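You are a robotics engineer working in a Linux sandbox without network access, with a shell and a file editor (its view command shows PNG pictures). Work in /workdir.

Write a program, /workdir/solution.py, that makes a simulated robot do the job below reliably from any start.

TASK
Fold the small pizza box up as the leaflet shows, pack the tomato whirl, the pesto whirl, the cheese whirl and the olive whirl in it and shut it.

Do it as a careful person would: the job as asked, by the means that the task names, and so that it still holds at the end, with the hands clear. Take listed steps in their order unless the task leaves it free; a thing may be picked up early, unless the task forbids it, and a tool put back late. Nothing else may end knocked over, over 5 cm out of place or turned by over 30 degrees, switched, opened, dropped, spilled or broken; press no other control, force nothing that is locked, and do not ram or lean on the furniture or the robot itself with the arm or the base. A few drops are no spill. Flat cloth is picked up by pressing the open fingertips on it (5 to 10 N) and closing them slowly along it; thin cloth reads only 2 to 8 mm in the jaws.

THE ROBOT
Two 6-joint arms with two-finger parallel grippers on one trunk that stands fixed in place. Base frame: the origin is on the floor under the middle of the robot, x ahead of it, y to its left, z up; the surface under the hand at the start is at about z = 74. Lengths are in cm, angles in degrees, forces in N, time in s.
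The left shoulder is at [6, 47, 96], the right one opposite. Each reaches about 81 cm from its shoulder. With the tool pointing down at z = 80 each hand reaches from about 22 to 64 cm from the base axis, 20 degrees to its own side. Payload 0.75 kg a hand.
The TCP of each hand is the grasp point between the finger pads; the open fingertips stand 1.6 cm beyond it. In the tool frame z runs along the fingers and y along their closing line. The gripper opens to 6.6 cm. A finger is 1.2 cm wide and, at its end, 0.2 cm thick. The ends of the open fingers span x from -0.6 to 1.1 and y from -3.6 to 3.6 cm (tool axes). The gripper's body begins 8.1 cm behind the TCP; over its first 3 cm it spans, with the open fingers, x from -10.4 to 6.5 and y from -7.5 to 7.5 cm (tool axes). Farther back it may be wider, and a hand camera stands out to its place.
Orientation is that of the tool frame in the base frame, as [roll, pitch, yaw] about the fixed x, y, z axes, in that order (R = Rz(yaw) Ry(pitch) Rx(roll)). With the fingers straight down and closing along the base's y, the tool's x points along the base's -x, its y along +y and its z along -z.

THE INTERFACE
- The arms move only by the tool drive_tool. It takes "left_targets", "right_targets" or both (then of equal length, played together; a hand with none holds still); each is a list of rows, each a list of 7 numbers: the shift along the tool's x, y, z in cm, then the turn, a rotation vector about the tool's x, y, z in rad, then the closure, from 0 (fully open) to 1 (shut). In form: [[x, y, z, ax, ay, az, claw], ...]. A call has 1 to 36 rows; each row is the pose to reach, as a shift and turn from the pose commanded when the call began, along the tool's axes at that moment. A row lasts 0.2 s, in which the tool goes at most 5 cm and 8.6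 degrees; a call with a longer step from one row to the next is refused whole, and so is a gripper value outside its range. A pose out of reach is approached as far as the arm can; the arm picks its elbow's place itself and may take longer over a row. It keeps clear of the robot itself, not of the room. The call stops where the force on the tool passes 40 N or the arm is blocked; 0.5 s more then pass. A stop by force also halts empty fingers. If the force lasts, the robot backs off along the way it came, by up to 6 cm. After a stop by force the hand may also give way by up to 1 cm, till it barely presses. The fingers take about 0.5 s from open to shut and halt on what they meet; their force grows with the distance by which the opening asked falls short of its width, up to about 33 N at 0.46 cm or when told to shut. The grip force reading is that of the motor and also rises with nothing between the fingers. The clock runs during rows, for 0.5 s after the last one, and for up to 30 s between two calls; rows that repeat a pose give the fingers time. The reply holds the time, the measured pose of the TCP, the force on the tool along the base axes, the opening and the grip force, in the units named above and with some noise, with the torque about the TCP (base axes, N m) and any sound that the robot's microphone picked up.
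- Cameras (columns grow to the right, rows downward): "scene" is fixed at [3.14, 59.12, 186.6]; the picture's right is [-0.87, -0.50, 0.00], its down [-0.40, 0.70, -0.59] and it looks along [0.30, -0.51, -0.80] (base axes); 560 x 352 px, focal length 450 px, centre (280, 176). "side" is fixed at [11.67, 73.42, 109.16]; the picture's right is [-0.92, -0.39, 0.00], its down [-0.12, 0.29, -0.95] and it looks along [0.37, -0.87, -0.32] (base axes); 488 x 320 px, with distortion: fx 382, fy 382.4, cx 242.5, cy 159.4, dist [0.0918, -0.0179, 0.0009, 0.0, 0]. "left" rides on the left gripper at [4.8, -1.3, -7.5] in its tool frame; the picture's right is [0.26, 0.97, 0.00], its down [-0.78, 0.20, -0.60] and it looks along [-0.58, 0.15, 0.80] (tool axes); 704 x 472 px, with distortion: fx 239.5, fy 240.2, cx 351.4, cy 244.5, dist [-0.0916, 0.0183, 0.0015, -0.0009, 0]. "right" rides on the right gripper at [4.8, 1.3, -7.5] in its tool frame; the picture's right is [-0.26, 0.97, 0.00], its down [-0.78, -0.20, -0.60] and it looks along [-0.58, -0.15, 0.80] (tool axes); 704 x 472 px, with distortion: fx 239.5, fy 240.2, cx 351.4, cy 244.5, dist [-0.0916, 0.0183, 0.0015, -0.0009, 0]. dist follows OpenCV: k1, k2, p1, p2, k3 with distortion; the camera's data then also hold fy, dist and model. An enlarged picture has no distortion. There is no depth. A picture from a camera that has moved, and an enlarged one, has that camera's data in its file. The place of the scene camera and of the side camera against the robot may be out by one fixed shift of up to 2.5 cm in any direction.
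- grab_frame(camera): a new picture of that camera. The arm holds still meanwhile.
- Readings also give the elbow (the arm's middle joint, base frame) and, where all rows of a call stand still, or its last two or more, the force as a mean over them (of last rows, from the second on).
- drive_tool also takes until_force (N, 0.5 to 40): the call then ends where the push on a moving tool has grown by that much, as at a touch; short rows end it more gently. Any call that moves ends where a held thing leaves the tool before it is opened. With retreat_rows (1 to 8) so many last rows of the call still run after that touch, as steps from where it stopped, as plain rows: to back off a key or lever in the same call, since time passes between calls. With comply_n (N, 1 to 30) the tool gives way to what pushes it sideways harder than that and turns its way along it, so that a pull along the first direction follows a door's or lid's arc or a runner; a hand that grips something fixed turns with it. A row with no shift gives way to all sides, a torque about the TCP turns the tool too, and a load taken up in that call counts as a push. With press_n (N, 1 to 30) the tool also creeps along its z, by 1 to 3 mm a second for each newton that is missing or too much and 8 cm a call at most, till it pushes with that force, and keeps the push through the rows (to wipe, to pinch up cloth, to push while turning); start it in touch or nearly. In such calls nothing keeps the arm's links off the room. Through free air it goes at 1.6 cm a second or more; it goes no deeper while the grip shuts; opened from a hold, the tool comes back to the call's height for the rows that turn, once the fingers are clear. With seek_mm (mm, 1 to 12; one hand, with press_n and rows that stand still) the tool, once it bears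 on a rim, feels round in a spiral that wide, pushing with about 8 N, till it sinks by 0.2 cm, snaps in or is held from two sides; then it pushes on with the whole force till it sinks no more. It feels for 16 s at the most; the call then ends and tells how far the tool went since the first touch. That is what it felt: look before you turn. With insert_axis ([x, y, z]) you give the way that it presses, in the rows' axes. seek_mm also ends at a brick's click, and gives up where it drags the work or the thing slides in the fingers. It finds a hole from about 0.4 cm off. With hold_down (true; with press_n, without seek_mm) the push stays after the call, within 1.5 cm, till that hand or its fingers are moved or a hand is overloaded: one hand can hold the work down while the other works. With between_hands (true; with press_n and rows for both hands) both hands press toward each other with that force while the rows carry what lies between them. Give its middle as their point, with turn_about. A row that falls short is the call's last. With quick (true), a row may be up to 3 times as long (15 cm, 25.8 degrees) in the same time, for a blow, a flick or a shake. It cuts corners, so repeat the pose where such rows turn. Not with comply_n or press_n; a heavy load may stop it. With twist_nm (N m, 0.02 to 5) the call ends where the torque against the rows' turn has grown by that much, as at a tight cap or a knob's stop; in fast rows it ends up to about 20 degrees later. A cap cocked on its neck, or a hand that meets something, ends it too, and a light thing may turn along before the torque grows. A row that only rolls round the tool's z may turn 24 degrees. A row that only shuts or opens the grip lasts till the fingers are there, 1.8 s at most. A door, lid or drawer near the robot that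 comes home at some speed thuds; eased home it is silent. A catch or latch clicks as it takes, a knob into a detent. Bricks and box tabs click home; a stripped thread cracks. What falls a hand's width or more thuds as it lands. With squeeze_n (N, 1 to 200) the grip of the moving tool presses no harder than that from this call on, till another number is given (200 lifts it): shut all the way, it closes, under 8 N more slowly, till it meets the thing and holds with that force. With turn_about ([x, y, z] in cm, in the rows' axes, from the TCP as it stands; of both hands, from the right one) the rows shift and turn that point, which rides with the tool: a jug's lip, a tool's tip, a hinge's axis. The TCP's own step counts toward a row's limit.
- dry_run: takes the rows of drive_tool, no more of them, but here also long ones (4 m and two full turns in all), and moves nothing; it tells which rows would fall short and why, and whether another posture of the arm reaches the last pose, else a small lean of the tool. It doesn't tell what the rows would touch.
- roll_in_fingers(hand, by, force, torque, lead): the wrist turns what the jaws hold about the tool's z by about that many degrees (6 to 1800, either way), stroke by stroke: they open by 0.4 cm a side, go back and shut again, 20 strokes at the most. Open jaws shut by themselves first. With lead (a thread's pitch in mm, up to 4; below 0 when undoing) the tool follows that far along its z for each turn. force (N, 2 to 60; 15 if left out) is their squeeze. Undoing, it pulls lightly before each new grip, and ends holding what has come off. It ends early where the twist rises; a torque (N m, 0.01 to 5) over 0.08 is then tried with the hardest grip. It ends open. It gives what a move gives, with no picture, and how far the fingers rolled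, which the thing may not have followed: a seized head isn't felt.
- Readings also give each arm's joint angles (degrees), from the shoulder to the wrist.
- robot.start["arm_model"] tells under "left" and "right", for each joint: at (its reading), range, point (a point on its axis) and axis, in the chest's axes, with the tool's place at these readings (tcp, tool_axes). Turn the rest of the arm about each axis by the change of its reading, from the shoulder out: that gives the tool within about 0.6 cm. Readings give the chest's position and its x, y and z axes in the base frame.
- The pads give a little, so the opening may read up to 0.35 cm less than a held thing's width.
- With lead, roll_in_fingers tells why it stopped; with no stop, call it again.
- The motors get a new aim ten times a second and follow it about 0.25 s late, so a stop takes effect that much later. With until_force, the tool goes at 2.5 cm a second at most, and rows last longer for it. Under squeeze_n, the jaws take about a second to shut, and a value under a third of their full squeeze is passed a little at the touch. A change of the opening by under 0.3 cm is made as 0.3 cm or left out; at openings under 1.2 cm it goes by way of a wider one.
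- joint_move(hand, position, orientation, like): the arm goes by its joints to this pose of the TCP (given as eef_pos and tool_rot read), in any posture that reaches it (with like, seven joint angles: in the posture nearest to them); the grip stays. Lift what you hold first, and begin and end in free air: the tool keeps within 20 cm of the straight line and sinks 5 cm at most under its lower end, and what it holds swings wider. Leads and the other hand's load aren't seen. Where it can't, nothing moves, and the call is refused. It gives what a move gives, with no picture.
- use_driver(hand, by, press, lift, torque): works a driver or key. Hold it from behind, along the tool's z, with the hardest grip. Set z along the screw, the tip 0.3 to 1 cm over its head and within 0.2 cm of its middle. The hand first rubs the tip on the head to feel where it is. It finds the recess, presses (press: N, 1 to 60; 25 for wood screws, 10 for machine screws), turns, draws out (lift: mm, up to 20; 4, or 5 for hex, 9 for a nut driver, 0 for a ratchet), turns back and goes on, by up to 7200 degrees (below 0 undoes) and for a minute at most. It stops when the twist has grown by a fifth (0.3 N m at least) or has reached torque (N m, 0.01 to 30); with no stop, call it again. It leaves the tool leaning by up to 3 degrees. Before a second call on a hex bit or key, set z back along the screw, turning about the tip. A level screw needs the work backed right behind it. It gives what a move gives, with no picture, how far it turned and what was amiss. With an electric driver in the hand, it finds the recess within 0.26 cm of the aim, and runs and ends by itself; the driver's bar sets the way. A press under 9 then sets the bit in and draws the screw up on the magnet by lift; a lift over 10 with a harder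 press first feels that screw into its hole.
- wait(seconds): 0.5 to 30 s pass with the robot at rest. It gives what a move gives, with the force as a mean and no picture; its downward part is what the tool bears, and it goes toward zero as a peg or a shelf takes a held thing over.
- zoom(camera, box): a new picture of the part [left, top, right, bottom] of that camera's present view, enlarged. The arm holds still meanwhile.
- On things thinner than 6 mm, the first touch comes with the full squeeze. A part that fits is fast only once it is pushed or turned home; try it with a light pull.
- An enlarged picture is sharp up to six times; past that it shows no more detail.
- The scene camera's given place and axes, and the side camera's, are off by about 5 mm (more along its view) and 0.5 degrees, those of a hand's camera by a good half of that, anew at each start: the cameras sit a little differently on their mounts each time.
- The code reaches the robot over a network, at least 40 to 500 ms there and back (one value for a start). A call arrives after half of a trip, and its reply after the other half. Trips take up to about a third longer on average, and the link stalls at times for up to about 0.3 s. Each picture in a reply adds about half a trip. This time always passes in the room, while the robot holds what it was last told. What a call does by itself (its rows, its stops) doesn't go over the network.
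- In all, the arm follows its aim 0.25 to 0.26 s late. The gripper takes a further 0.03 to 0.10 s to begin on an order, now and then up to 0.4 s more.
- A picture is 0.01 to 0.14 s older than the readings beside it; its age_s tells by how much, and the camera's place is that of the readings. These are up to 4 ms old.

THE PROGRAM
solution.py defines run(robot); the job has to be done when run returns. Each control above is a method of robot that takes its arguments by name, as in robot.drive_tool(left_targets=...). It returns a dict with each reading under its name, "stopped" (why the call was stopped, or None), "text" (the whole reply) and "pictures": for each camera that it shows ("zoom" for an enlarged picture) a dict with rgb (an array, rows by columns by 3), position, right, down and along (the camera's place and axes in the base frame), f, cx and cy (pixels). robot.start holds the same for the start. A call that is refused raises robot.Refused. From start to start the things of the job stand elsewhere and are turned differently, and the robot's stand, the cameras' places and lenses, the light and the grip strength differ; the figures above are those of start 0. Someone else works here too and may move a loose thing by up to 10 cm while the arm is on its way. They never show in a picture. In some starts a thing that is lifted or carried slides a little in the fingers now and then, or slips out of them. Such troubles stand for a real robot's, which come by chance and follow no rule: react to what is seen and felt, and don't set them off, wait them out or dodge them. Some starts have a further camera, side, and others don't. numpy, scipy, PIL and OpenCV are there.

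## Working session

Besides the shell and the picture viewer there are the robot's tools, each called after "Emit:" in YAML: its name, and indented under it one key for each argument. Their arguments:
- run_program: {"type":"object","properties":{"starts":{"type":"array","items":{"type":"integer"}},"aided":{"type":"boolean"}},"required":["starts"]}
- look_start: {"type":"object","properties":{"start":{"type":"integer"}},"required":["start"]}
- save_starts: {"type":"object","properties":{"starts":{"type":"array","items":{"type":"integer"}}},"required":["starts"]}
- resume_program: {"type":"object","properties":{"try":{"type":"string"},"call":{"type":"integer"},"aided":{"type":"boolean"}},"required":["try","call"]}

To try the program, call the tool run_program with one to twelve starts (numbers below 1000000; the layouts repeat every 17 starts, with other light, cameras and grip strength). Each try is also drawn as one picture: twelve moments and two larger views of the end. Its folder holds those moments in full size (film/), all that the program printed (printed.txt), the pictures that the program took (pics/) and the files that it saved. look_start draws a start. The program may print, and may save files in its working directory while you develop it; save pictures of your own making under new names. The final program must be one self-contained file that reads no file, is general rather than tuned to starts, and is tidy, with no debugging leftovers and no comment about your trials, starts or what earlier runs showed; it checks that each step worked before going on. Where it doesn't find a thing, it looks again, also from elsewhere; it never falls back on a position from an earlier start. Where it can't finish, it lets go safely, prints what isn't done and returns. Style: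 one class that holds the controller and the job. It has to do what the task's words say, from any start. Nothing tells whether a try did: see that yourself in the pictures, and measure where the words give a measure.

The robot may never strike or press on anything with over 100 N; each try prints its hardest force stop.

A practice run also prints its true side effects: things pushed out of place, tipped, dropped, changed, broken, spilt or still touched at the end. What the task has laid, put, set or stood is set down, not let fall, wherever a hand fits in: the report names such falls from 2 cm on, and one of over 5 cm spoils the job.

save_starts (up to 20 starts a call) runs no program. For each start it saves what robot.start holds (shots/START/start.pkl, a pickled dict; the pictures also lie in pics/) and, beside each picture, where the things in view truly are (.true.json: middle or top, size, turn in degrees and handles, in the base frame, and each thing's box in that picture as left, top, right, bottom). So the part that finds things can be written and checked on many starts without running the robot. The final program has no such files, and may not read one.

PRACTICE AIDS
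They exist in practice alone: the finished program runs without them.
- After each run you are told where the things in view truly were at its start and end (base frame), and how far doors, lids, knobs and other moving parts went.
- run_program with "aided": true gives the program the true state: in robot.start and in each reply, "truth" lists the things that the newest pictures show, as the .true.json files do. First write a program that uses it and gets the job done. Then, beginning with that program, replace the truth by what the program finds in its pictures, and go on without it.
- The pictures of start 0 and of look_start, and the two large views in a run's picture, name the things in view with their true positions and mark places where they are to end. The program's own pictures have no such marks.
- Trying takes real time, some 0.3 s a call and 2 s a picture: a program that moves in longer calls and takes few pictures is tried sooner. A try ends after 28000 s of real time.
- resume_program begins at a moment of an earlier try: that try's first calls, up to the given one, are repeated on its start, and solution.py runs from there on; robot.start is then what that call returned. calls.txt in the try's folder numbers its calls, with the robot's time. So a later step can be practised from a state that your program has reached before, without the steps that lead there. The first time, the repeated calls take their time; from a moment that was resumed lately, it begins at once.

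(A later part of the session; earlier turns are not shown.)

Emit:
run_program:
  starts: [292,293,294,295,296,297,298,299,300,301,302,303]

```text
start 292: the program ran to its end; ended at 1594 s after 752 calls; force stops 1, the hardest at 40 N; side effects: none; picture: runs/115_start292/film.png
truly, at the start (base frame, cm): small pizza box middle [38.6, 13.1, 74.1], turned -157.0 degrees; tomato whirl middle [44.8, -29.1, 75.5], turned -89.0 degrees; small pizza box inside top [38.6, 12.9, 74.3], turned -157.0 degrees; pesto whirl middle [44.9, -37.7, 75.5], turned -19.0 degrees; cheese whirl middle [53.4, -29.0, 75.5], turned 51.0 degrees; olive whirl middle [53.5, -37.6, 75.5], turned 121.0 degrees; small baking tray middle [49.2, -33.4, 74.5], turned -89.0 degrees; small pizza box right back ear middle [33.0, -1.4, 74.1], turned to 0.0 degrees (shut 90.0, open 0.0); small pizza box back wall middle [42.9, 2.7, 74.1], turned to -0.0 degrees (shut 90.0, open 0.0); small pizza box right side middle [28.7, 8.9, 74.1], turned to 0.0 degrees (shut 90.0, open 0.0); small pizza box right lid wing middle [38.2, -11.2, 74.1], turned to 0.0 degrees (shut 90.0, open 0.0); small pizza box lid flap middle [51.0, -16.6, 74.1], turned to 0.0 degrees (shut 90.0, open 0.0); small pizza box lid middle [47.0, -7.1, 74.1], turned to 0.0 degrees (shut 90.0, open 0.0); small pizza box left back ear middle [52.7, 6.9, 74.1], turned to 0.0 degrees (shut 90.0, open 0.0); small pizza box left side middle [48.4, 17.2, 74.1], turned to -0.0 degrees (shut 90.0, open 0.0); small pizza box right front ear middle [24.3, 19.3, 74.1], turned to -0.0 degrees (shut 90.0, open 0.0)
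truly, at the end (base frame, cm): small pizza box middle [33.4, 8.6, 74.1], turned -180.0 degrees; tomato whirl middle [31.0, 6.2, 75.4], turned -83.0 degrees; small pizza box inside top [33.4, 8.4, 74.3], turned -180.0 degrees; pesto whirl middle [37.2, 6.1, 75.4], turned -18.0 degrees; cheese whirl middle [31.3, 12.0, 75.4], turned 47.0 degrees; olive whirl middle [37.0, 12.3, 75.4], turned 124.0 degrees; small pizza box wall top middle [33.4, 17.0, 79.3], turned to 84.7 degrees (shut 90.0, open 0.0); small pizza box front wall middle [33.3, 17.3, 76.7], turned to 89.5 degrees (shut 90.0, open 0.0); small pizza box inner wall middle [33.4, 16.6, 76.8], turned to 94.4 degrees (shut 90.0, open 0.0); small pizza box left front ear middle [38.6, 17.0, 76.7], turned to 89.6 degrees (shut 90.0, open 0.0); small pizza box right front ear middle [28.1, 16.9, 76.7], turned to 89.6 degrees (shut 90.0, open 0.0); small pizza box lid flap middle [33.4, 16.2, 76.5], turned to 86.0 degrees (shut 90.0, open 0.0); small baking tray middle [49.2, -33.4, 74.5], turned -89.0 degrees; small pizza box lid middle [33.4, 8.0, 78.9], turned to 93.9 degrees (shut 90.0, open 0.0); small pizza box left side middle [41.5, 8.6, 76.7], turned to 89.8 degrees (shut 90.0, open 0.0); small pizza box left lid wing middle [41.0, 8.2, 76.9], turned to 91.0 degrees (shut 90.0, open 0.0)
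truly, parts that move: small pizza box right back ear turns from 90 (shut) to 0 (open) degrees: 0 at the start, -6.5 to 172 on the way, 95.7 at the end; small pizza box back wall turns from 90 (shut) to 0 (open) degrees: -0 at the start, -0.7 to 90.7 on the way, 88.4 at the end; small pizza box right side turns from 90 (shut) to 0 (open) degrees: 0 at the start, 0 to 138.6 on the way, 89.8 at the end; small pizza box right lid wing turns from 90 (shut) to 0 (open) degrees: 0 at the start, 0 to 172 on the way, 88.8 at the end; small pizza box lid flap turns from 90 (shut) to 0 (open) degrees: 0 at the start, 0 to 123.5 on the way, 86 at the end; small pizza box lid turns from 90 (shut) to 0 (open) degrees: 0 at the start, -0.9 to 93.9 on the way, 93.9 at the end; small pizza box left back ear turns from 90 (shut) to 0 (open) degrees: 0 at the start, -10.8 to 172 on the way, 95.6 at the end; small pizza box left side turns from 90 (shut) to 0 (open) degrees: -0 at the start, -0 to 139.8 on the way, 89.8 at the end
The box is packed and shut.

start 293: the program ran to its end; ended at 1526 s after 750 calls; force stops 0; side effects: none; picture: runs/115_start293/film.png
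truly, at the start (base frame, cm): small pizza box middle [46.3, 12.1, 74.1], turned -178.0 degrees; tomato whirl middle [33.9, -38.1, 75.5], turned -92.0 degrees; small pizza box inside top [46.3, 12.0, 74.3], turned -178.0 degrees; pesto whirl middle [33.6, -46.7, 75.5], turned -22.0 degrees; cheese whirl middle [42.5, -38.4, 75.5], turned 48.0 degrees; olive whirl middle [42.2, -47.0, 75.5], turned 118.0 degrees; small baking tray middle [38.1, -42.5, 74.5], turned -92.0 degrees; small pizza box right back ear middle [35.9, 0.6, 74.1], turned to 0.0 degrees (shut 90.0, open 0.0); small pizza box right lid wing middle [37.3, -10.4, 74.1], turned to 0.0 degrees (shut 90.0, open 0.0); small pizza box right side middle [35.6, 11.8, 74.1], turned to -0.0 degrees (shut 90.0, open 0.0); small pizza box back wall middle [46.6, 0.9, 74.1], turned to -0.0 degrees (shut 90.0, open 0.0); small pizza box lid flap middle [47.3, -20.0, 74.1], turned to 0.0 degrees (shut 90.0, open 0.0); small pizza box lid middle [47.0, -9.8, 74.1], turned to 0.0 degrees (shut 90.0, open 0.0); small pizza box right front ear middle [35.2, 23.0, 74.1], turned to -0.0 degrees (shut 90.0, open 0.0); small pizza box left back ear middle [57.3, 1.3, 74.1], turned to 0.0 degrees (shut 90.0, open 0.0); small pizza box left lid wing middle [56.6, -9.8, 74.1], turned to 0.0 degrees (shut 90.0, open 0.0)
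truly, at the end (base frame, cm): small pizza box middle [33.8, 6.3, 74.1], turned -180.0 degrees; tomato whirl middle [31.3, 4.1, 75.4], turned -91.0 degrees; small pizza box inside top [33.8, 6.2, 74.3], turned -180.0 degrees; pesto whirl middle [37.4, 3.7, 75.4], turned -27.0 degrees; cheese whirl middle [31.6, 9.5, 75.4], turned 50.0 degrees; olive whirl middle [37.6, 10.1, 75.4], turned 118.0 degrees; small pizza box wall top middle [33.8, 14.7, 79.3], turned to 85.0 degrees (shut 90.0, open 0.0); small baking tray middle [38.1, -42.5, 74.5], turned -92.0 degrees; small pizza box front wall middle [33.8, 15.0, 76.7], turned to 89.5 degrees (shut 90.0, open 0.0); small pizza box inner wall middle [33.8, 14.3, 76.8], turned to 94.2 degrees (shut 90.0, open 0.0); small pizza box right front ear middle [28.6, 14.6, 76.7], turned to 89.6 degrees (shut 90.0, open 0.0); small pizza box left front ear middle [39.0, 14.7, 76.7], turned to 89.6 degrees (shut 90.0, open 0.0); small pizza box lid flap middle [33.8, 13.9, 76.5], turned to 85.9 degrees (shut 90.0, open 0.0); small pizza box back wall middle [33.9, -2.4, 76.7], turned to 88.3 degrees (shut 90.0, open 0.0); small pizza box right back ear middle [28.6, -2.0, 76.7], turned to 89.5 degrees (shut 90.0, open 0.0); small pizza box left back ear middle [39.2, -2.0, 76.7], turned to 89.5 degrees (shut 90.0, open 0.0)
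truly, parts that move: small pizza box right back ear turns from 90 (shut) to 0 (open) degrees: 0 at the start, -7 to 172 on the way, 89.5 at the end; small pizza box right lid wing turns from 90 (shut) to 0 (open) degrees: 0 at the start, 0 to 172 on the way, 89.2 at the end; small pizza box right side turns from 90 (shut) to 0 (open) degrees: -0 at the start, -0 to 138.1 on the way, 89.6 at the end; small pizza box back wall turns from 90 (shut) to 0 (open) degrees: -0 at the start, -0.7 to 90.6 on the way, 88.3 at the end; small pizza box lid flap turns from 90 (shut) to 0 (open) degrees: 0 at the start, 0 to 122.5 on the way, 85.9 at the end; small pizza box lid turns from 90 (shut) to 0 (open) degrees: 0 at the start, -1 to 94 on the way, 94 at the end; small pizza box right front ear turns from 90 (shut) to 0 (open) degrees: -0 at the start, -7 to 150 on the way, 89.6 at the end; small pizza box left back ear turns from 90 (shut) to 0 (open) degrees: 0 at the start, -1.7 to 172 on the way, 89.5 at the end
The box is packed and shut.

start 294: the program ran to its end; ended at 1435 s after 705 calls; force stops 2, the hardest at 40 N; side effects: none; picture: runs/115_start294/film.png
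truly, at the start (base frame, cm): small pizza box middle [44.0, 12.7, 74.1], turned 172.0 degrees; tomato whirl middle [37.1, -33.6, 75.5], turned -115.0 degrees; small pizza box inside top [44.0, 12.5, 74.3], turned 172.0 degrees; pesto whirl middle [33.4, -41.4, 75.5], turned -45.0 degrees; cheese whirl middle [44.9, -37.2, 75.5], turned 25.0 degrees; olive whirl middle [41.2, -45.0, 75.5], turned 95.0 degrees; small pizza box right back ear middle [31.9, 3.1, 74.1], turned to 0.0 degrees (shut 90.0, open 0.0); small pizza box back wall middle [42.4, 1.6, 74.1], turned to -0.0 degrees (shut 90.0, open 0.0); small pizza box right lid wing middle [31.3, -8.0, 74.1], turned to 0.0 degrees (shut 90.0, open 0.0); small pizza box right side middle [33.4, 14.2, 74.1], turned to -0.0 degrees (shut 90.0, open 0.0); small pizza box lid middle [40.9, -9.0, 74.1], turned to 0.0 degrees (shut 90.0, open 0.0); small pizza box left back ear middle [53.0, 0.1, 74.1], turned to 0.0 degrees (shut 90.0, open 0.0); small pizza box left lid wing middle [50.4, -10.7, 74.1], turned to 0.0 degrees (shut 90.0, open 0.0); small baking tray middle [39.2, -39.3, 74.5], turned -115.0 degrees; small pizza box left side middle [54.7, 11.1, 74.1], turned to -0.0 degrees (shut 90.0, open 0.0); small pizza box lid flap middle [39.4, -19.2, 74.1], turned to 0.0 degrees (shut 90.0, open 0.0)
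truly, at the end (base frame, cm): small pizza box middle [35.4, 5.8, 74.1], turned -179.0 degrees; tomato whirl middle [33.1, 3.2, 75.4], turned -78.0 degrees; small pizza box inside top [35.4, 5.6, 74.3], turned -179.0 degrees; pesto whirl middle [38.9, 3.2, 75.4], turned -43.0 degrees; cheese whirl middle [32.9, 9.4, 75.4], turned 23.0 degrees; olive whirl middle [39.0, 9.2, 75.4], turned 92.0 degrees; small pizza box wall top middle [35.3, 14.2, 79.3], turned to 85.8 degrees (shut 90.0, open 0.0); small baking tray middle [39.3, -39.4, 74.5], turned -115.0 degrees; small pizza box front wall middle [35.3, 14.5, 76.7], turned to 89.5 degrees (shut 90.0, open 0.0); small pizza box inner wall middle [35.3, 13.8, 76.8], turned to 93.3 degrees (shut 90.0, open 0.0); small pizza box right front ear middle [30.1, 14.1, 76.7], turned to 89.6 degrees (shut 90.0, open 0.0); small pizza box left front ear middle [40.6, 14.2, 76.7], turned to 89.6 degrees (shut 90.0, open 0.0); small pizza box lid flap middle [35.3, 13.4, 76.5], turned to 86.5 degrees (shut 90.0, open 0.0); small pizza box back wall middle [35.5, -2.9, 76.7], turned to 88.8 degrees (shut 90.0, open 0.0); small pizza box right back ear middle [30.2, -2.6, 76.7], turned to 89.5 degrees (shut 90.0, open 0.0); small pizza box left back ear middle [40.8, -2.5, 76.7], turned to 89.5 degrees (shut 90.0, open 0.0)
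truly, parts that move: small pizza box right back ear turns from 90 (shut) to 0 (open) degrees: 0 at the start, -7 to 172 on the way, 89.5 at the end; small pizza box back wall turns from 90 (shut) to 0 (open) degrees: -0 at the start, -0.4 to 90.7 on the way, 88.8 at the end; small pizza box right lid wing turns from 90 (shut) to 0 (open) degrees: 0 at the start, 0 to 172 on the way, 88.8 at the end; small pizza box right side turns from 90 (shut) to 0 (open) degrees: -0 at the start, -0 to 138.5 on the way, 89.5 at the end; small pizza box lid turns from 90 (shut) to 0 (open) degrees: 0 at the start, -1.1 to 93.5 on the way, 93.5 at the end; small pizza box left back ear turns from 90 (shut) to 0 (open) degrees: 0 at the start, -14.6 to 172 on the way, 89.5 at the end; small pizza box left lid wing turns from 90 (shut) to 0 (open) degrees: 0 at the start, 0 to 171.9 on the way, 90.1 at the end; small pizza box left side turns from 90 (shut) to 0 (open) degrees: -0 at the start, -0 to 144 on the way, 89.5 at the end
The box is packed and shut.

start 295: the program ran to its end; ended at 1705 s after 970 calls; force stops 2, the hardest at 40 N; side effects: none; picture: runs/115_start295/film.png
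truly, at the start (base frame, cm): small pizza box middle [41.1, 9.7, 74.1], turned 151.0 degrees; tomato whirl middle [28.7, -32.3, 75.5], turned -98.0 degrees; small pizza box inside top [41.1, 9.5, 74.3], turned 151.0 degrees; pesto whirl middle [27.5, -40.8, 75.5], turned -28.0 degrees; cheese whirl middle [37.2, -33.5, 75.5], turned 42.0 degrees; olive whirl middle [36.0, -42.0, 75.5], turned 112.0 degrees; small baking tray middle [32.4, -37.2, 74.5], turned -98.0 degrees; small pizza box back wall middle [35.7, -0.1, 74.1], turned to -0.0 degrees (shut 90.0, open 0.0); small pizza box right back ear middle [26.4, 5.1, 74.1], turned to 0.0 degrees (shut 90.0, open 0.0); small pizza box lid middle [30.5, -9.5, 74.1], turned to 0.0 degrees (shut 90.0, open 0.0); small pizza box left back ear middle [45.1, -5.3, 74.1], turned to 0.0 degrees (shut 90.0, open 0.0); small pizza box right lid wing middle [21.9, -5.1, 74.1], turned to 0.0 degrees (shut 90.0, open 0.0); small pizza box right side middle [31.8, 14.9, 74.1], turned to -0.0 degrees (shut 90.0, open 0.0); small pizza box left lid wing middle [38.8, -14.5, 74.1], turned to 0.0 degrees (shut 90.0, open 0.0); small pizza box left side middle [50.5, 4.5, 74.1], turned to -0.0 degrees (shut 90.0, open 0.0); small pizza box lid flap middle [25.5, -18.4, 74.1], turned to 0.0 degrees (shut 90.0, open 0.0)
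truly, at the end (base frame, cm): small pizza box middle [35.2, 6.6, 74.1], turned -180.0 degrees; tomato whirl middle [33.0, 4.0, 75.4], turned -57.0 degrees; small pizza box inside top [35.2, 6.4, 74.3], turned -180.0 degrees; pesto whirl middle [39.1, 3.9, 75.4], turned -32.0 degrees; cheese whirl middle [32.9, 10.3, 75.4], turned 67.0 degrees; olive whirl middle [39.5, 10.3, 75.4], turned 120.0 degrees; small baking tray middle [32.4, -37.2, 74.5], turned -98.0 degrees; small pizza box wall top middle [35.1, 14.9, 79.3], turned to 85.0 degrees (shut 90.0, open 0.0); small pizza box front wall middle [35.1, 15.2, 76.7], turned to 89.5 degrees (shut 90.0, open 0.0); small pizza box inner wall middle [35.2, 14.5, 76.8], turned to 94.2 degrees (shut 90.0, open 0.0); small pizza box right front ear middle [29.9, 14.9, 76.7], turned to 89.6 degrees (shut 90.0, open 0.0); small pizza box left front ear middle [40.4, 14.9, 76.7], turned to 89.6 degrees (shut 90.0, open 0.0); small pizza box lid flap middle [35.2, 14.1, 76.5], turned to 85.2 degrees (shut 90.0, open 0.0); small pizza box back wall middle [35.3, -2.2, 76.7], turned to 87.7 degrees (shut 90.0, open 0.0); small pizza box right back ear middle [29.9, -1.8, 76.7], turned to 90.0 degrees (shut 90.0, open 0.0); small pizza box left back ear middle [40.6, -1.7, 76.7], turned to 90.0 degrees (shut 90.0, open 0.0)
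truly, parts that move: small pizza box back wall turns from 90 (shut) to 0 (open) degrees: -0 at the start, -1 to 90.5 on the way, 87.7 at the end; small pizza box right back ear turns from 90 (shut) to 0 (open) degrees: 0 at the start, -7.7 to 172 on the way, 90 at the end; small pizza box lid turns from 90 (shut) to 0 (open) degrees: 0 at the start, -0.1 to 94.6 on the way, 94.6 at the end; small pizza box left back ear turns from 90 (shut) to 0 (open) degrees: 0 at the start, -7.2 to 172 on the way, 90 at the end; small pizza box right lid wing turns from 90 (shut) to 0 (open) degrees: 0 at the start, 0 to 172 on the way, 90.3 at the end; small pizza box right side turns from 90 (shut) to 0 (open) degrees: -0 at the start, -0 to 138.8 on the way, 89.7 at the end; small pizza box left lid wing turns from 90 (shut) to 0 (open) degrees: 0 at the start, 0 to 170.3 on the way, 90 at the end; small pizza box left side turns from 90 (shut) to 0 (open) degrees: -0 at the start, -0 to 138.3 on the way, 89.7 at the end
The box is packed and shut.

start 296: the program ran to its end; ended at 2101 s after 1013 calls; force stops 5, the hardest at 40 N; side effects: none; picture: runs/115_start296/film.png
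truly, at the start (base frame, cm): small pizza box middle [41.1, 7.8, 74.1], turned -177.0 degrees; tomato whirl middle [35.7, -35.6, 75.5], turned -81.0 degrees; small pizza box inside top [41.1, 7.7, 74.3], turned -177.0 degrees; pesto whirl middle [37.1, -44.1, 75.5], turned -11.0 degrees; cheese whirl middle [44.2, -34.2, 75.5], turned 59.0 degrees; olive whirl middle [45.6, -42.7, 75.5], turned 129.0 degrees; small pizza box right back ear middle [31.0, -3.9, 74.1], turned to 0.0 degrees (shut 90.0, open 0.0); small pizza box back wall middle [41.7, -3.4, 74.1], turned to -0.0 degrees (shut 90.0, open 0.0); small pizza box right side middle [30.4, 7.3, 74.1], turned to -0.0 degrees (shut 90.0, open 0.0); small pizza box right lid wing middle [32.6, -14.9, 74.1], turned to 0.0 degrees (shut 90.0, open 0.0); small pizza box lid middle [42.2, -14.1, 74.1], turned to 0.0 degrees (shut 90.0, open 0.0); small baking tray middle [40.7, -39.2, 74.5], turned -81.0 degrees; small pizza box left back ear middle [52.4, -2.8, 74.1], turned to 0.0 degrees (shut 90.0, open 0.0); small pizza box left side middle [51.8, 8.4, 74.1], turned to -0.0 degrees (shut 90.0, open 0.0); small pizza box right front ear middle [29.8, 18.5, 74.1], turned to -0.0 degrees (shut 90.0, open 0.0); small pizza box front wall middle [40.5, 19.0, 74.1], turned to -0.0 degrees (shut 90.0, open 0.0)
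truly, at the end (base frame, cm): small pizza box middle [34.9, 5.8, 74.1], turned 180.0 degrees; tomato whirl middle [32.4, 3.0, 75.4], turned -57.0 degrees; small pizza box inside top [34.9, 5.7, 74.3], turned 180.0 degrees; pesto whirl middle [38.5, 3.2, 75.4], turned -17.0 degrees; cheese whirl middle [32.5, 9.4, 75.4], turned 56.0 degrees; olive whirl middle [38.8, 9.2, 75.4], turned 122.0 degrees; small pizza box wall top middle [35.0, 14.2, 79.3], turned to 86.2 degrees (shut 90.0, open 0.0); small baking tray middle [40.7, -39.2, 74.5], turned -81.0 degrees; small pizza box front wall middle [35.0, 14.5, 76.7], turned to 89.5 degrees (shut 90.0, open 0.0); small pizza box inner wall middle [35.0, 13.8, 76.8], turned to 93.0 degrees (shut 90.0, open 0.0); small pizza box right front ear middle [29.7, 14.2, 76.7], turned to 89.6 degrees (shut 90.0, open 0.0); small pizza box left front ear middle [40.2, 14.2, 76.7], turned to 89.6 degrees (shut 90.0, open 0.0); small pizza box lid flap middle [35.0, 13.4, 76.5], turned to 85.7 degrees (shut 90.0, open 0.0); small pizza box back wall middle [34.9, -2.9, 76.7], turned to 88.1 degrees (shut 90.0, open 0.0); small pizza box right back ear middle [29.6, -2.5, 76.7], turned to 89.5 degrees (shut 90.0, open 0.0); small pizza box left back ear middle [40.2, -2.5, 76.7], turned to 89.5 degrees (shut 90.0, open 0.0)
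truly, parts that move: small pizza box right back ear turns from 90 (shut) to 0 (open) degrees: 0 at the start, -9.9 to 172 on the way, 89.5 at the end; small pizza box back wall turns from 90 (shut) to 0 (open) degrees: -0 at the start, -0.5 to 90.6 on the way, 88.1 at the end; small pizza box right side turns from 90 (shut) to 0 (open) degrees: -0 at the start, -0 to 139.5 on the way, 89.6 at the end; small pizza box right lid wing turns from 90 (shut) to 0 (open) degrees: 0 at the start, 0 to 172 on the way, 90.2 at the end; small pizza box lid turns from 90 (shut) to 0 (open) degrees: 0 at the start, -0.1 to 94.2 on the way, 94.2 at the end; small pizza box left back ear turns from 90 (shut) to 0 (open) degrees: 0 at the start, -7.2 to 172 on the way, 89.5 at the end; small pizza box left side turns from 90 (shut) to 0 (open) degrees: -0 at the start, -0 to 138 on the way, 89.6 at the end; small pizza box right front ear turns from 90 (shut) to 0 (open) degrees: -0 at the start, -9.9 to 150.1 on the way, 89.6 at the end
Trying to fold up the sides: the box isn't where it was expected.
The box is packed and shut.

start 297: the program ran to its end; ended at 1753 s after 894 calls; force stops 2, the hardest at 40 N; side effects: none; picture: runs/115_start297/film.png
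truly, at the start (base frame, cm): small pizza box middle [43.1, 11.3, 74.1], turned 174.0 degrees; tomato whirl middle [32.3, -39.1, 75.5], turned -85.0 degrees; small pizza box inside top [43.1, 11.1, 74.3], turned 174.0 degrees; pesto whirl middle [33.0, -47.6, 75.5], turned -15.0 degrees; cheese whirl middle [40.8, -38.3, 75.5], turned 55.0 degrees; olive whirl middle [41.5, -46.9, 75.5], turned 125.0 degrees; small pizza box right back ear middle [31.2, 1.4, 74.1], turned to 0.0 degrees (shut 90.0, open 0.0); small pizza box right lid wing middle [31.0, -9.8, 74.1], turned to 0.0 degrees (shut 90.0, open 0.0); small pizza box back wall middle [41.9, 0.1, 74.1], turned to -0.0 degrees (shut 90.0, open 0.0); small baking tray middle [36.9, -43.0, 74.5], turned -85.0 degrees; small pizza box lid middle [40.7, -10.5, 74.1], turned to 0.0 degrees (shut 90.0, open 0.0); small pizza box right side middle [32.5, 12.5, 74.1], turned to -0.0 degrees (shut 90.0, open 0.0); small pizza box lid flap middle [39.6, -20.7, 74.1], turned to 0.0 degrees (shut 90.0, open 0.0); small pizza box left lid wing middle [50.3, -11.9, 74.1], turned to 0.0 degrees (shut 90.0, open 0.0); small pizza box left back ear middle [52.5, -1.0, 74.1], turned to 0.0 degrees (shut 90.0, open 0.0); small pizza box right front ear middle [33.7, 23.7, 74.1], turned to -0.0 degrees (shut 90.0, open 0.0)
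truly, at the end (base frame, cm): small pizza box middle [34.5, 6.5, 74.1], turned -178.0 degrees; tomato whirl middle [32.1, 3.7, 75.4], turned -84.0 degrees; small pizza box inside top [34.5, 6.3, 74.3], turned -178.0 degrees; pesto whirl middle [38.1, 4.2, 75.4], turned -13.0 degrees; cheese whirl middle [32.2, 9.8, 75.4], turned 57.0 degrees; olive whirl middle [38.2, 10.2, 75.4], turned 126.0 degrees; small pizza box wall top middle [34.2, 14.8, 79.3], turned to 85.4 degrees (shut 90.0, open 0.0); small pizza box front wall middle [34.2, 15.1, 76.7], turned to 89.5 degrees (shut 90.0, open 0.0); small baking tray middle [36.8, -42.9, 74.5], turned -85.0 degrees; small pizza box inner wall middle [34.2, 14.4, 76.8], turned to 93.8 degrees (shut 90.0, open 0.0); small pizza box left front ear middle [39.5, 15.0, 76.7], turned to 89.6 degrees (shut 90.0, open 0.0); small pizza box lid flap middle [34.3, 14.0, 76.5], turned to 85.7 degrees (shut 90.0, open 0.0); small pizza box back wall middle [34.8, -2.3, 76.7], turned to 88.2 degrees (shut 90.0, open 0.0); small pizza box right back ear middle [29.5, -2.1, 76.7], turned to 89.5 degrees (shut 90.0, open 0.0); small pizza box left back ear middle [40.1, -1.7, 76.7], turned to 89.5 degrees (shut 90.0, open 0.0); small pizza box lid middle [34.5, 5.8, 78.9], turned to 94.1 degrees (shut 90.0, open 0.0)
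truly, parts that move: small pizza box right back ear turns from 90 (shut) to 0 (open) degrees: 0 at the start, -7.8 to 172 on the way, 89.5 at the end; small pizza box right lid wing turns from 90 (shut) to 0 (open) degrees: 0 at the start, 0 to 172 on the way, 89.3 at the end; small pizza box back wall turns from 90 (shut) to 0 (open) degrees: -0 at the start, -4.5 to 90.6 on the way, 88.2 at the end; small pizza box lid turns from 90 (shut) to 0 (open) degrees: 0 at the start, -0.8 to 94.1 on the way, 94.1 at the end; small pizza box right side turns from 90 (shut) to 0 (open) degrees: -0 at the start, -0 to 137.9 on the way, 89.6 at the end; small pizza box lid flap turns from 90 (shut) to 0 (open) degrees: 0 at the start, 0 to 122.3 on the way, 85.7 at the end; small pizza box left lid wing turns from 90 (shut) to 0 (open) degrees: 0 at the start, 0 to 172 on the way, 89.8 at the end; small pizza box left back ear turns from 90 (shut) to 0 (open) degrees: 0 at the start, -11.2 to 172 on the way, 89.5 at the end
The box is packed and shut.

start 298: the program ran to its end; ended at 1747 s after 845 calls; force stops 1, the hardest at 40 N; side effects: none; picture: runs/115_start298/film.png
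truly, at the start (base frame, cm): small pizza box middle [44.3, 6.6, 74.1], turned -179.0 degrees; tomato whirl middle [32.5, -37.8, 75.5], turned -96.0 degrees; small pizza box inside top [44.3, 6.4, 74.3], turned -179.0 degrees; pesto whirl middle [31.6, -46.3, 75.5], turned -26.0 degrees; cheese whirl middle [41.1, -38.7, 75.5], turned 44.0 degrees; olive whirl middle [40.2, -47.2, 75.5], turned 114.0 degrees; small pizza box right back ear middle [33.8, -4.8, 74.1], turned to 0.0 degrees (shut 90.0, open 0.0); small pizza box right side middle [33.5, 6.4, 74.1], turned to -0.0 degrees (shut 90.0, open 0.0); small baking tray middle [36.3, -42.5, 74.5], turned -96.0 degrees; small pizza box right lid wing middle [35.0, -15.9, 74.1], turned to 0.0 degrees (shut 90.0, open 0.0); small pizza box back wall middle [44.5, -4.6, 74.1], turned to -0.0 degrees (shut 90.0, open 0.0); small pizza box lid middle [44.7, -15.3, 74.1], turned to 0.0 degrees (shut 90.0, open 0.0); small pizza box lid flap middle [44.9, -25.6, 74.1], turned to 0.0 degrees (shut 90.0, open 0.0); small pizza box right front ear middle [33.3, 17.6, 74.1], turned to -0.0 degrees (shut 90.0, open 0.0); small pizza box left back ear middle [55.2, -4.4, 74.1], turned to 0.0 degrees (shut 90.0, open 0.0); small pizza box front wall middle [44.0, 17.8, 74.1], turned to -0.0 degrees (shut 90.0, open 0.0)
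truly, at the end (base frame, cm): small pizza box middle [35.4, 6.0, 74.1], turned 179.0 degrees; tomato whirl middle [33.1, 3.4, 75.4], turned -101.0 degrees; small pizza box inside top [35.4, 5.8, 74.3], turned 179.0 degrees; pesto whirl middle [39.6, 3.2, 75.4], turned -36.0 degrees; cheese whirl middle [33.3, 9.4, 75.4], turned 48.0 degrees; olive whirl middle [39.7, 10.1, 75.4], turned 114.0 degrees; small pizza box wall top middle [35.5, 14.4, 79.3], turned to 84.9 degrees (shut 90.0, open 0.0); small baking tray middle [36.3, -42.5, 74.5], turned -96.0 degrees; small pizza box front wall middle [35.5, 14.7, 76.7], turned to 89.5 degrees (shut 90.0, open 0.0); small pizza box inner wall middle [35.5, 14.0, 76.8], turned to 94.3 degrees (shut 90.0, open 0.0); small pizza box right front ear middle [30.2, 14.4, 76.7], turned to 89.6 degrees (shut 90.0, open 0.0); small pizza box left front ear middle [40.7, 14.3, 76.7], turned to 89.6 degrees (shut 90.0, open 0.0); small pizza box lid flap middle [35.5, 13.6, 76.5], turned to 86.3 degrees (shut 90.0, open 0.0); small pizza box back wall middle [35.3, -2.7, 76.7], turned to 88.7 degrees (shut 90.0, open 0.0); small pizza box right back ear middle [30.0, -2.2, 76.7], turned to 90.7 degrees (shut 90.0, open 0.0); small pizza box left back ear middle [40.6, -2.3, 76.7], turned to 90.7 degrees (shut 90.0, open 0.0)
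truly, parts that move: small pizza box right back ear turns from 90 (shut) to 0 (open) degrees: 0 at the start, -5.3 to 172 on the way, 90.7 at the end; small pizza box right side turns from 90 (shut) to 0 (open) degrees: -0 at the start, -0 to 136.4 on the way, 89.6 at the end; small pizza box right lid wing turns from 90 (shut) to 0 (open) degrees: 0 at the start, 0 to 171.7 on the way, 89.9 at the end; small pizza box back wall turns from 90 (shut) to 0 (open) degrees: -0 at the start, -0.8 to 90.6 on the way, 88.7 at the end; small pizza box lid turns from 90 (shut) to 0 (open) degrees: 0 at the start, -0.1 to 93.6 on the way, 93.6 at the end; small pizza box lid flap turns from 90 (shut) to 0 (open) degrees: 0 at the start, 0 to 119.4 on the way, 86.3 at the end; small pizza box right front ear turns from 90 (shut) to 0 (open) degrees: -0 at the start, -5.3 to 150.6 on the way, 89.6 at the end; small pizza box left back ear turns from 90 (shut) to 0 (open) degrees: 0 at the start, -4.7 to 172 on the way, 90.7 at the end
The box is packed and shut.

start 299: the program ran to its end; ended at 1349 s after 750 calls; force stops 1, the hardest at 40 N; side effects: none; picture: runs/115_start299/film.png
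truly, at the start (base frame, cm): small pizza box middle [35.1, 14.5, 74.1], turned -177.0 degrees; tomato whirl middle [45.2, -30.1, 75.5], turned -96.0 degrees; small pizza box inside top [35.2, 14.4, 74.3], turned -177.0 degrees; pesto whirl middle [44.3, -38.6, 75.5], turned -26.0 degrees; cheese whirl middle [53.8, -31.0, 75.5], turned 44.0 degrees; olive whirl middle [52.9, -39.5, 75.5], turned 114.0 degrees; small pizza box back wall middle [35.7, 3.3, 74.1], turned to -0.0 degrees (shut 90.0, open 0.0); small pizza box right back ear middle [25.1, 2.8, 74.1], turned to 0.0 degrees (shut 90.0, open 0.0); small pizza box left back ear middle [46.4, 3.9, 74.1], turned to 0.0 degrees (shut 90.0, open 0.0); small pizza box lid middle [36.3, -7.4, 74.1], turned to 0.0 degrees (shut 90.0, open 0.0); small pizza box right side middle [24.4, 13.9, 74.1], turned to -0.0 degrees (shut 90.0, open 0.0); small pizza box left side middle [45.8, 15.1, 74.1], turned to -0.0 degrees (shut 90.0, open 0.0); small pizza box right lid wing middle [26.7, -8.2, 74.1], turned to 0.0 degrees (shut 90.0, open 0.0); small pizza box left lid wing middle [46.0, -7.2, 74.1], turned to 0.0 degrees (shut 90.0, open 0.0); small pizza box front wall middle [34.5, 25.7, 74.1], turned to -0.0 degrees (shut 90.0, open 0.0); small pizza box lid flap middle [36.9, -17.6, 74.1], turned to 0.0 degrees (shut 90.0, open 0.0)
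truly, at the end (base frame, cm): small pizza box middle [33.3, 8.0, 74.1], turned -179.0 degrees; tomato whirl middle [31.1, 5.6, 75.4], turned -86.0 degrees; small pizza box inside top [33.3, 7.9, 74.3], turned -179.0 degrees; pesto whirl middle [36.9, 5.6, 75.4], turned -25.0 degrees; cheese whirl middle [31.2, 11.3, 75.4], turned 41.0 degrees; olive whirl middle [37.1, 11.5, 75.4], turned 120.0 degrees; small pizza box wall top middle [33.1, 16.4, 79.3], turned to 85.6 degrees (shut 90.0, open 0.0); small pizza box front wall middle [33.1, 16.7, 76.7], turned to 89.5 degrees (shut 90.0, open 0.0); small pizza box inner wall middle [33.1, 16.0, 76.8], turned to 93.5 degrees (shut 90.0, open 0.0); small pizza box left front ear middle [38.4, 16.5, 76.7], turned to 89.6 degrees (shut 90.0, open 0.0); small pizza box right front ear middle [27.9, 16.3, 76.7], turned to 89.6 degrees (shut 90.0, open 0.0); small pizza box lid flap middle [33.1, 15.6, 76.5], turned to 86.4 degrees (shut 90.0, open 0.0); small baking tray middle [49.1, -34.8, 74.5], turned -96.0 degrees; small pizza box lid middle [33.3, 7.4, 78.9], turned to 93.6 degrees (shut 90.0, open 0.0); small pizza box back wall middle [33.5, -0.7, 76.7], turned to 88.5 degrees (shut 90.0, open 0.0); small pizza box right back ear middle [28.2, -0.3, 76.7], turned to 91.1 degrees (shut 90.0, open 0.0)
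truly, parts that move: small pizza box back wall turns from 90 (shut) to 0 (open) degrees: -0 at the start, -0.9 to 90.6 on the way, 88.5 at the end; small pizza box right back ear turns from 90 (shut) to 0 (open) degrees: 0 at the start, -7.4 to 172 on the way, 91.1 at the end; small pizza box left back ear turns from 90 (shut) to 0 (open) degrees: 0 at the start, -17 to 172 on the way, 90.2 at the end; small pizza box lid turns from 90 (shut) to 0 (open) degrees: 0 at the start, -1.2 to 93.6 on the way, 93.6 at the end; small pizza box right side turns from 90 (shut) to 0 (open) degrees: -0 at the start, -0 to 138.3 on the way, 89.6 at the end; small pizza box left side turns from 90 (shut) to 0 (open) degrees: -0 at the start, -0 to 142.5 on the way, 89.6 at the end; small pizza box right lid wing turns from 90 (shut) to 0 (open) degrees: 0 at the start, 0 to 172 on the way, 89.9 at the end; small pizza box left lid wing turns from 90 (shut) to 0 (open) degrees: 0 at the start, 0 to 172 on the way, 89.1 at the end
The box is packed and shut.

start 300: the program ran to its end; ended at 1448 s after 822 calls; force stops 1, the hardest at 40 N; side effects: none; picture: runs/115_start300/film.png
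truly, at the start (base frame, cm): small pizza box middle [49.6, 9.8, 74.1], turned 175.0 degrees; tomato whirl middle [29.5, -34.1, 75.5], turned -92.0 degrees; small pizza box inside top [49.5, 9.6, 74.3], turned 175.0 degrees; pesto whirl middle [29.2, -42.7, 75.5], turned -22.0 degrees; cheese whirl middle [38.1, -34.4, 75.5], turned 48.0 degrees; olive whirl middle [37.8, -43.0, 75.5], turned 118.0 degrees; small pizza box right back ear middle [38.0, -0.5, 74.1], turned to 0.0 degrees (shut 90.0, open 0.0); small baking tray middle [33.7, -38.5, 74.5], turned -92.0 degrees; small pizza box right side middle [38.9, 10.7, 74.1], turned to -0.0 degrees (shut 90.0, open 0.0); small pizza box right lid wing middle [38.0, -11.6, 74.1], turned to 0.0 degrees (shut 90.0, open 0.0); small pizza box back wall middle [48.6, -1.4, 74.1], turned to -0.0 degrees (shut 90.0, open 0.0); small pizza box lid middle [47.7, -12.1, 74.1], turned to 0.0 degrees (shut 90.0, open 0.0); small pizza box lid flap middle [46.9, -22.3, 74.1], turned to 0.0 degrees (shut 90.0, open 0.0); small pizza box right front ear middle [39.8, 21.9, 74.1], turned to -0.0 degrees (shut 90.0, open 0.0); small pizza box left back ear middle [59.3, -2.3, 74.1], turned to 0.0 degrees (shut 90.0, open 0.0); small pizza box front wall middle [50.5, 21.0, 74.1], turned to -0.0 degrees (shut 90.0, open 0.0)
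truly, at the end (base frame, cm): small pizza box middle [34.7, 6.1, 74.1], turned -179.0 degrees; tomato whirl middle [32.1, 4.0, 75.4], turned -43.0 degrees; small pizza box inside top [34.7, 6.0, 74.3], turned -179.0 degrees; pesto whirl middle [38.6, 3.3, 75.4], turned -21.0 degrees; cheese whirl middle [32.2, 9.4, 75.4], turned 73.0 degrees; olive whirl middle [38.2, 9.9, 75.4], turned 113.0 degrees; small baking tray middle [33.6, -38.5, 74.5], turned -92.0 degrees; small pizza box wall top middle [34.6, 14.5, 79.3], turned to 85.1 degrees (shut 90.0, open 0.0); small pizza box front wall middle [34.6, 14.8, 76.7], turned to 89.5 degrees (shut 90.0, open 0.0); small pizza box inner wall middle [34.6, 14.1, 76.8], turned to 94.1 degrees (shut 90.0, open 0.0); small pizza box left front ear middle [39.8, 14.5, 76.7], turned to 89.6 degrees (shut 90.0, open 0.0); small pizza box right front ear middle [29.3, 14.4, 76.7], turned to 89.6 degrees (shut 90.0, open 0.0); small pizza box lid flap middle [34.6, 13.7, 76.5], turned to 86.4 degrees (shut 90.0, open 0.0); small pizza box back wall middle [34.8, -2.6, 76.7], turned to 88.7 degrees (shut 90.0, open 0.0); small pizza box right back ear middle [29.4, -2.2, 76.7], turned to 89.6 degrees (shut 90.0, open 0.0); small pizza box lid middle [34.7, 5.5, 78.9], turned to 93.6 degrees (shut 90.0, open 0.0)
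truly, parts that move: small pizza box right back ear turns from 90 (shut) to 0 (open) degrees: 0 at the start, -8.5 to 172 on the way, 89.6 at the end; small pizza box right side turns from 90 (shut) to 0 (open) degrees: -0 at the start, -0 to 139.2 on the way, 89.5 at the end; small pizza box right lid wing turns from 90 (shut) to 0 (open) degrees: 0 at the start, 0 to 172 on the way, 90.5 at the end; small pizza box back wall turns from 90 (shut) to 0 (open) degrees: -0 at the start, -0.2 to 90.6 on the way, 88.7 at the end; small pizza box lid turns from 90 (shut) to 0 (open) degrees: 0 at the start, -1.1 to 93.6 on the way, 93.6 at the end; small pizza box lid flap turns from 90 (shut) to 0 (open) degrees: 0 at the start, 0 to 122.8 on the way, 86.4 at the end; small pizza box right front ear turns from 90 (shut) to 0 (open) degrees: -0 at the start, -8.6 to 147.3 on the way, 89.6 at the end; small pizza box left back ear turns from 90 (shut) to 0 (open) degrees: 0 at the start, -9.6 to 172 on the way, 89.5 at the end
The box is packed and shut.

start 301: the program ran to its end; ended at 1459 s after 797 calls; force stops 2, the hardest at 40 N; side effects: none; picture: runs/115_start301/film.png
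truly, at the start (base frame, cm): small pizza box middle [49.4, 20.4, 74.1], turned 172.0 degrees; tomato whirl middle [40.5, -30.3, 75.5], turned -88.0 degrees; small pizza box inside top [49.4, 20.2, 74.3], turned 172.0 degrees; pesto whirl middle [40.7, -38.9, 75.5], turned -18.0 degrees; cheese whirl middle [49.1, -30.0, 75.5], turned 52.0 degrees; olive whirl middle [49.3, -38.6, 75.5], turned 122.0 degrees; small baking tray middle [44.9, -34.4, 74.5], turned -88.0 degrees; small pizza box right lid wing middle [36.6, -0.2, 74.1], turned to 0.0 degrees (shut 90.0, open 0.0); small pizza box right back ear middle [37.2, 10.9, 74.1], turned to 0.0 degrees (shut 90.0, open 0.0); small pizza box lid flap middle [44.7, -11.5, 74.1], turned to 0.0 degrees (shut 90.0, open 0.0); small pizza box lid middle [46.2, -1.3, 74.1], turned to 0.0 degrees (shut 90.0, open 0.0); small pizza box back wall middle [47.8, 9.2, 74.1], turned to -0.0 degrees (shut 90.0, open 0.0); small pizza box right side middle [38.8, 21.9, 74.1], turned to -0.0 degrees (shut 90.0, open 0.0); small pizza box left lid wing middle [55.7, -3.1, 74.1], turned to 0.0 degrees (shut 90.0, open 0.0); small pizza box left back ear middle [58.4, 7.7, 74.1], turned to 0.0 degrees (shut 90.0, open 0.0); small pizza box right front ear middle [40.5, 33.0, 74.1], turned to -0.0 degrees (shut 90.0, open 0.0)
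truly, at the end (base frame, cm): small pizza box middle [37.7, 8.3, 74.1], turned -177.0 degrees; tomato whirl middle [35.3, 6.3, 75.4], turned -51.0 degrees; small pizza box inside top [37.7, 8.2, 74.3], turned -177.0 degrees; pesto whirl middle [42.1, 6.3, 75.4], turned -17.0 degrees; cheese whirl middle [35.6, 12.0, 75.4], turned 65.0 degrees; olive whirl middle [41.3, 12.2, 75.4], turned 120.0 degrees; small pizza box wall top middle [37.4, 16.7, 79.3], turned to 84.6 degrees (shut 90.0, open 0.0); small pizza box front wall middle [37.3, 17.0, 76.7], turned to 89.5 degrees (shut 90.0, open 0.0); small baking tray middle [45.1, -34.5, 74.5], turned -88.0 degrees; small pizza box right front ear middle [32.1, 16.4, 76.7], turned to 89.6 degrees (shut 90.0, open 0.0); small pizza box inner wall middle [37.4, 16.3, 76.8], turned to 94.6 degrees (shut 90.0, open 0.0); small pizza box lid flap middle [37.4, 15.9, 76.5], turned to 86.1 degrees (shut 90.0, open 0.0); small pizza box left front ear middle [42.6, 16.9, 76.7], turned to 89.6 degrees (shut 90.0, open 0.0); small pizza box lid middle [37.8, 7.7, 78.9], turned to 93.8 degrees (shut 90.0, open 0.0); small pizza box right side middle [29.6, 8.0, 76.7], turned to 89.6 degrees (shut 90.0, open 0.0); small pizza box right lid wing middle [30.0, 7.6, 76.9], turned to 88.0 degrees (shut 90.0, open 0.0)
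truly, parts that move: small pizza box right lid wing turns from 90 (shut) to 0 (open) degrees: 0 at the start, 0 to 167.1 on the way, 88 at the end; small pizza box right back ear turns from 90 (shut) to 0 (open) degrees: 0 at the start, -9.3 to 172 on the way, 90.5 at the end; small pizza box lid flap turns from 90 (shut) to 0 (open) degrees: 0 at the start, 0 to 119.2 on the way, 86.1 at the end; small pizza box lid turns from 90 (shut) to 0 (open) degrees: 0 at the start, -3.5 to 93.8 on the way, 93.8 at the end; small pizza box back wall turns from 90 (shut) to 0 (open) degrees: -0 at the start, -0.7 to 90.6 on the way, 88.5 at the end; small pizza box right side turns from 90 (shut) to 0 (open) degrees: -0 at the start, -0 to 139.4 on the way, 89.6 at the end; small pizza box left lid wing turns from 90 (shut) to 0 (open) degrees: 0 at the start, 0 to 172 on the way, 92.4 at the end; small pizza box left back ear turns from 90 (shut) to 0 (open) degrees: 0 at the start, -14.7 to 172 on the way, 90.5 at the end
The box is packed and shut.

start 302: the program ran to its end; ended at 1441 s after 784 calls; force stops 0; side effects: none; picture: runs/115_start302/film.png
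truly, at the start (base frame, cm): small pizza box middle [33.2, 10.9, 74.1], turned -160.0 degrees; tomato whirl middle [32.8, -33.2, 75.5], turned -116.0 degrees; small pizza box inside top [33.2, 10.8, 74.3], turned -160.0 degrees; pesto whirl middle [28.9, -40.9, 75.5], turned -46.0 degrees; cheese whirl middle [40.5, -37.0, 75.5], turned 24.0 degrees; olive whirl middle [36.6, -44.7, 75.5], turned 94.0 degrees; small pizza box right back ear middle [26.9, -3.2, 74.1], turned to 0.0 degrees (shut 90.0, open 0.0); small pizza box back wall middle [37.0, 0.4, 74.1], turned to -0.0 degrees (shut 90.0, open 0.0); small pizza box right side middle [23.1, 7.3, 74.1], turned to 0.0 degrees (shut 90.0, open 0.0); small pizza box right lid wing middle [31.5, -13.3, 74.1], turned to 0.0 degrees (shut 90.0, open 0.0); small pizza box lid middle [40.6, -9.7, 74.1], turned to 0.0 degrees (shut 90.0, open 0.0); small baking tray middle [34.7, -38.9, 74.5], turned -116.0 degrees; small pizza box left back ear middle [47.0, 4.0, 74.1], turned to 0.0 degrees (shut 90.0, open 0.0); small pizza box left lid wing middle [49.8, -6.8, 74.1], turned to 0.0 degrees (shut 90.0, open 0.0); small pizza box left side middle [43.3, 14.5, 74.1], turned to -0.0 degrees (shut 90.0, open 0.0); small pizza box right front ear middle [19.3, 17.9, 74.1], turned to -0.0 degrees (shut 90.0, open 0.0)
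truly, at the end (base frame, cm): small pizza box middle [35.2, 6.3, 74.1], turned -179.0 degrees; tomato whirl middle [32.8, 3.8, 75.4], turned -66.0 degrees; small pizza box inside top [35.2, 6.1, 74.3], turned -179.0 degrees; pesto whirl middle [39.1, 3.9, 75.4], turned -50.0 degrees; cheese whirl middle [32.9, 9.7, 75.4], turned 26.0 degrees; olive whirl middle [39.2, 10.5, 75.4], turned 90.0 degrees; small baking tray middle [34.7, -39.0, 74.5], turned -116.0 degrees; small pizza box wall top middle [35.0, 14.6, 79.3], turned to 85.5 degrees (shut 90.0, open 0.0); small pizza box front wall middle [35.0, 15.0, 76.7], turned to 89.5 degrees (shut 90.0, open 0.0); small pizza box inner wall middle [35.0, 14.3, 76.8], turned to 93.7 degrees (shut 90.0, open 0.0); small pizza box right front ear middle [29.8, 14.5, 76.7], turned to 89.6 degrees (shut 90.0, open 0.0); small pizza box left front ear middle [40.2, 14.7, 76.7], turned to 89.6 degrees (shut 90.0, open 0.0); small pizza box lid flap middle [35.0, 13.8, 76.5], turned to 85.5 degrees (shut 90.0, open 0.0); small pizza box back wall middle [35.4, -2.5, 76.7], turned to 88.0 degrees (shut 90.0, open 0.0); small pizza box right back ear middle [30.0, -2.0, 76.7], turned to 92.2 degrees (shut 90.0, open 0.0); small pizza box left back ear middle [40.7, -1.8, 76.7], turned to 92.3 degrees (shut 90.0, open 0.0)
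truly, parts that move: small pizza box right back ear turns from 90 (shut) to 0 (open) degrees: 0 at the start, -5.8 to 172 on the way, 92.2 at the end; small pizza box back wall turns from 90 (shut) to 0 (open) degrees: -0 at the start, -0.4 to 90.6 on the way, 88 at the end; small pizza box right side turns from 90 (shut) to 0 (open) degrees: 0 at the start, 0 to 138.3 on the way, 89.7 at the end; small pizza box right lid wing turns from 90 (shut) to 0 (open) degrees: 0 at the start, 0 to 172 on the way, 89.6 at the end; small pizza box lid turns from 90 (shut) to 0 (open) degrees: 0 at the start, -1.2 to 94.3 on the way, 94.3 at the end; small pizza box left back ear turns from 90 (shut) to 0 (open) degrees: 0 at the start, -9.7 to 172 on the way, 92.3 at the end; small pizza box left lid wing turns from 90 (shut) to 0 (open) degrees: 0 at the start, 0 to 172 on the way, 89.8 at the end; small pizza box left side turns from 90 (shut) to 0 (open) degrees: -0 at the start, -0 to 139.8 on the way, 89.7 at the end
The box is packed and shut.

start 303: the program ran to its end; ended at 1396 s after 764 calls; force stops 2, the hardest at 40 N; side effects: none; picture: runs/115_start303/film.png
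truly, at the start (base frame, cm): small pizza box middle [33.1, 11.2, 74.1], turned 161.0 degrees; tomato whirl middle [28.0, -39.0, 75.5], turned -93.0 degrees; small pizza box inside top [33.1, 11.1, 74.3], turned 161.0 degrees; pesto whirl middle [27.6, -47.5, 75.5], turned -23.0 degrees; cheese whirl middle [36.6, -39.4, 75.5], turned 47.0 degrees; olive whirl middle [36.2, -48.0, 75.5], turned 117.0 degrees; small pizza box back wall middle [29.5, 0.6, 74.1], turned to -0.0 degrees (shut 90.0, open 0.0); small pizza box lid middle [26.0, -9.5, 74.1], turned to 0.0 degrees (shut 90.0, open 0.0); small pizza box right back ear middle [19.4, 4.2, 74.1], turned to 0.0 degrees (shut 90.0, open 0.0); small pizza box left back ear middle [39.6, -2.8, 74.1], turned to 0.0 degrees (shut 90.0, open 0.0); small pizza box right lid wing middle [16.7, -6.6, 74.1], turned to 0.0 degrees (shut 90.0, open 0.0); small pizza box left lid wing middle [35.0, -12.9, 74.1], turned to 0.0 degrees (shut 90.0, open 0.0); small pizza box right side middle [23.0, 14.7, 74.1], turned to -0.0 degrees (shut 90.0, open 0.0); small pizza box left side middle [43.3, 7.8, 74.1], turned to -0.0 degrees (shut 90.0, open 0.0); small pizza box lid flap middle [22.7, -19.2, 74.1], turned to 0.0 degrees (shut 90.0, open 0.0); small baking tray middle [32.1, -43.5, 74.5], turned -93.0 degrees
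truly, at the end (base frame, cm): small pizza box middle [34.5, 5.7, 74.1], turned -179.0 degrees; tomato whirl middle [32.1, 2.9, 75.4], turned -95.0 degrees; small pizza box inside top [34.5, 5.5, 74.3], turned -179.0 degrees; cheese whirl middle [32.6, 9.0, 75.4], turned 50.0 degrees; olive whirl middle [38.6, 9.7, 75.4], turned 122.0 degrees; small pizza box wall top middle [34.3, 14.0, 79.3], turned to 84.1 degrees (shut 90.0, open 0.0); small baking tray middle [31.9, -43.3, 74.5], turned -93.0 degrees; small pizza box front wall middle [34.3, 14.4, 76.7], turned to 89.5 degrees (shut 90.0, open 0.0); small pizza box inner wall middle [34.3, 13.6, 76.8], turned to 95.1 degrees (shut 90.0, open 0.0); small pizza box right front ear middle [29.1, 13.9, 76.7], turned to 89.6 degrees (shut 90.0, open 0.0); small pizza box left front ear middle [39.6, 14.1, 76.7], turned to 89.6 degrees (shut 90.0, open 0.0); small pizza box lid flap middle [34.3, 13.2, 76.5], turned to 86.2 degrees (shut 90.0, open 0.0); small pizza box back wall middle [34.6, -3.0, 76.7], turned to 88.6 degrees (shut 90.0, open 0.0); small pizza box right back ear middle [29.3, -2.8, 76.7], turned to 89.5 degrees (shut 90.0, open 0.0); small pizza box left back ear middle [39.9, -2.6, 76.7], turned to 89.5 degrees (shut 90.0, open 0.0); small pizza box lid middle [34.5, 5.1, 78.9], turned to 93.7 degrees (shut 90.0, open 0.0)
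truly, parts that move: small pizza box back wall turns from 90 (shut) to 0 (open) degrees: -0 at the start, -0.7 to 90.7 on the way, 88.6 at the end; small pizza box lid turns from 90 (shut) to 0 (open) degrees: 0 at the start, -0.1 to 93.7 on the way, 93.7 at the end; small pizza box right back ear turns from 90 (shut) to 0 (open) degrees: 0 at the start, -11.4 to 172 on the way, 89.5 at the end; small pizza box left back ear turns from 90 (shut) to 0 (open) degrees: 0 at the start, -17.9 to 172 on the way, 89.5 at the end; small pizza box right lid wing turns from 90 (shut) to 0 (open) degrees: 0 at the start, 0 to 171.8 on the way, 89.1 at the end; small pizza box left lid wing turns from 90 (shut) to 0 (open) degrees: 0 at the start, 0 to 171.8 on the way, 92.8 at the end; small pizza box right side turns from 90 (shut) to 0 (open) degrees: -0 at the start, -0 to 140.8 on the way, 89.6 at the end; small pizza box left side turns from 90 (shut) to 0 (open) degrees: -0 at the start, -0 to 144 on the way, 89.6 at the end
The box is packed and shut.
```

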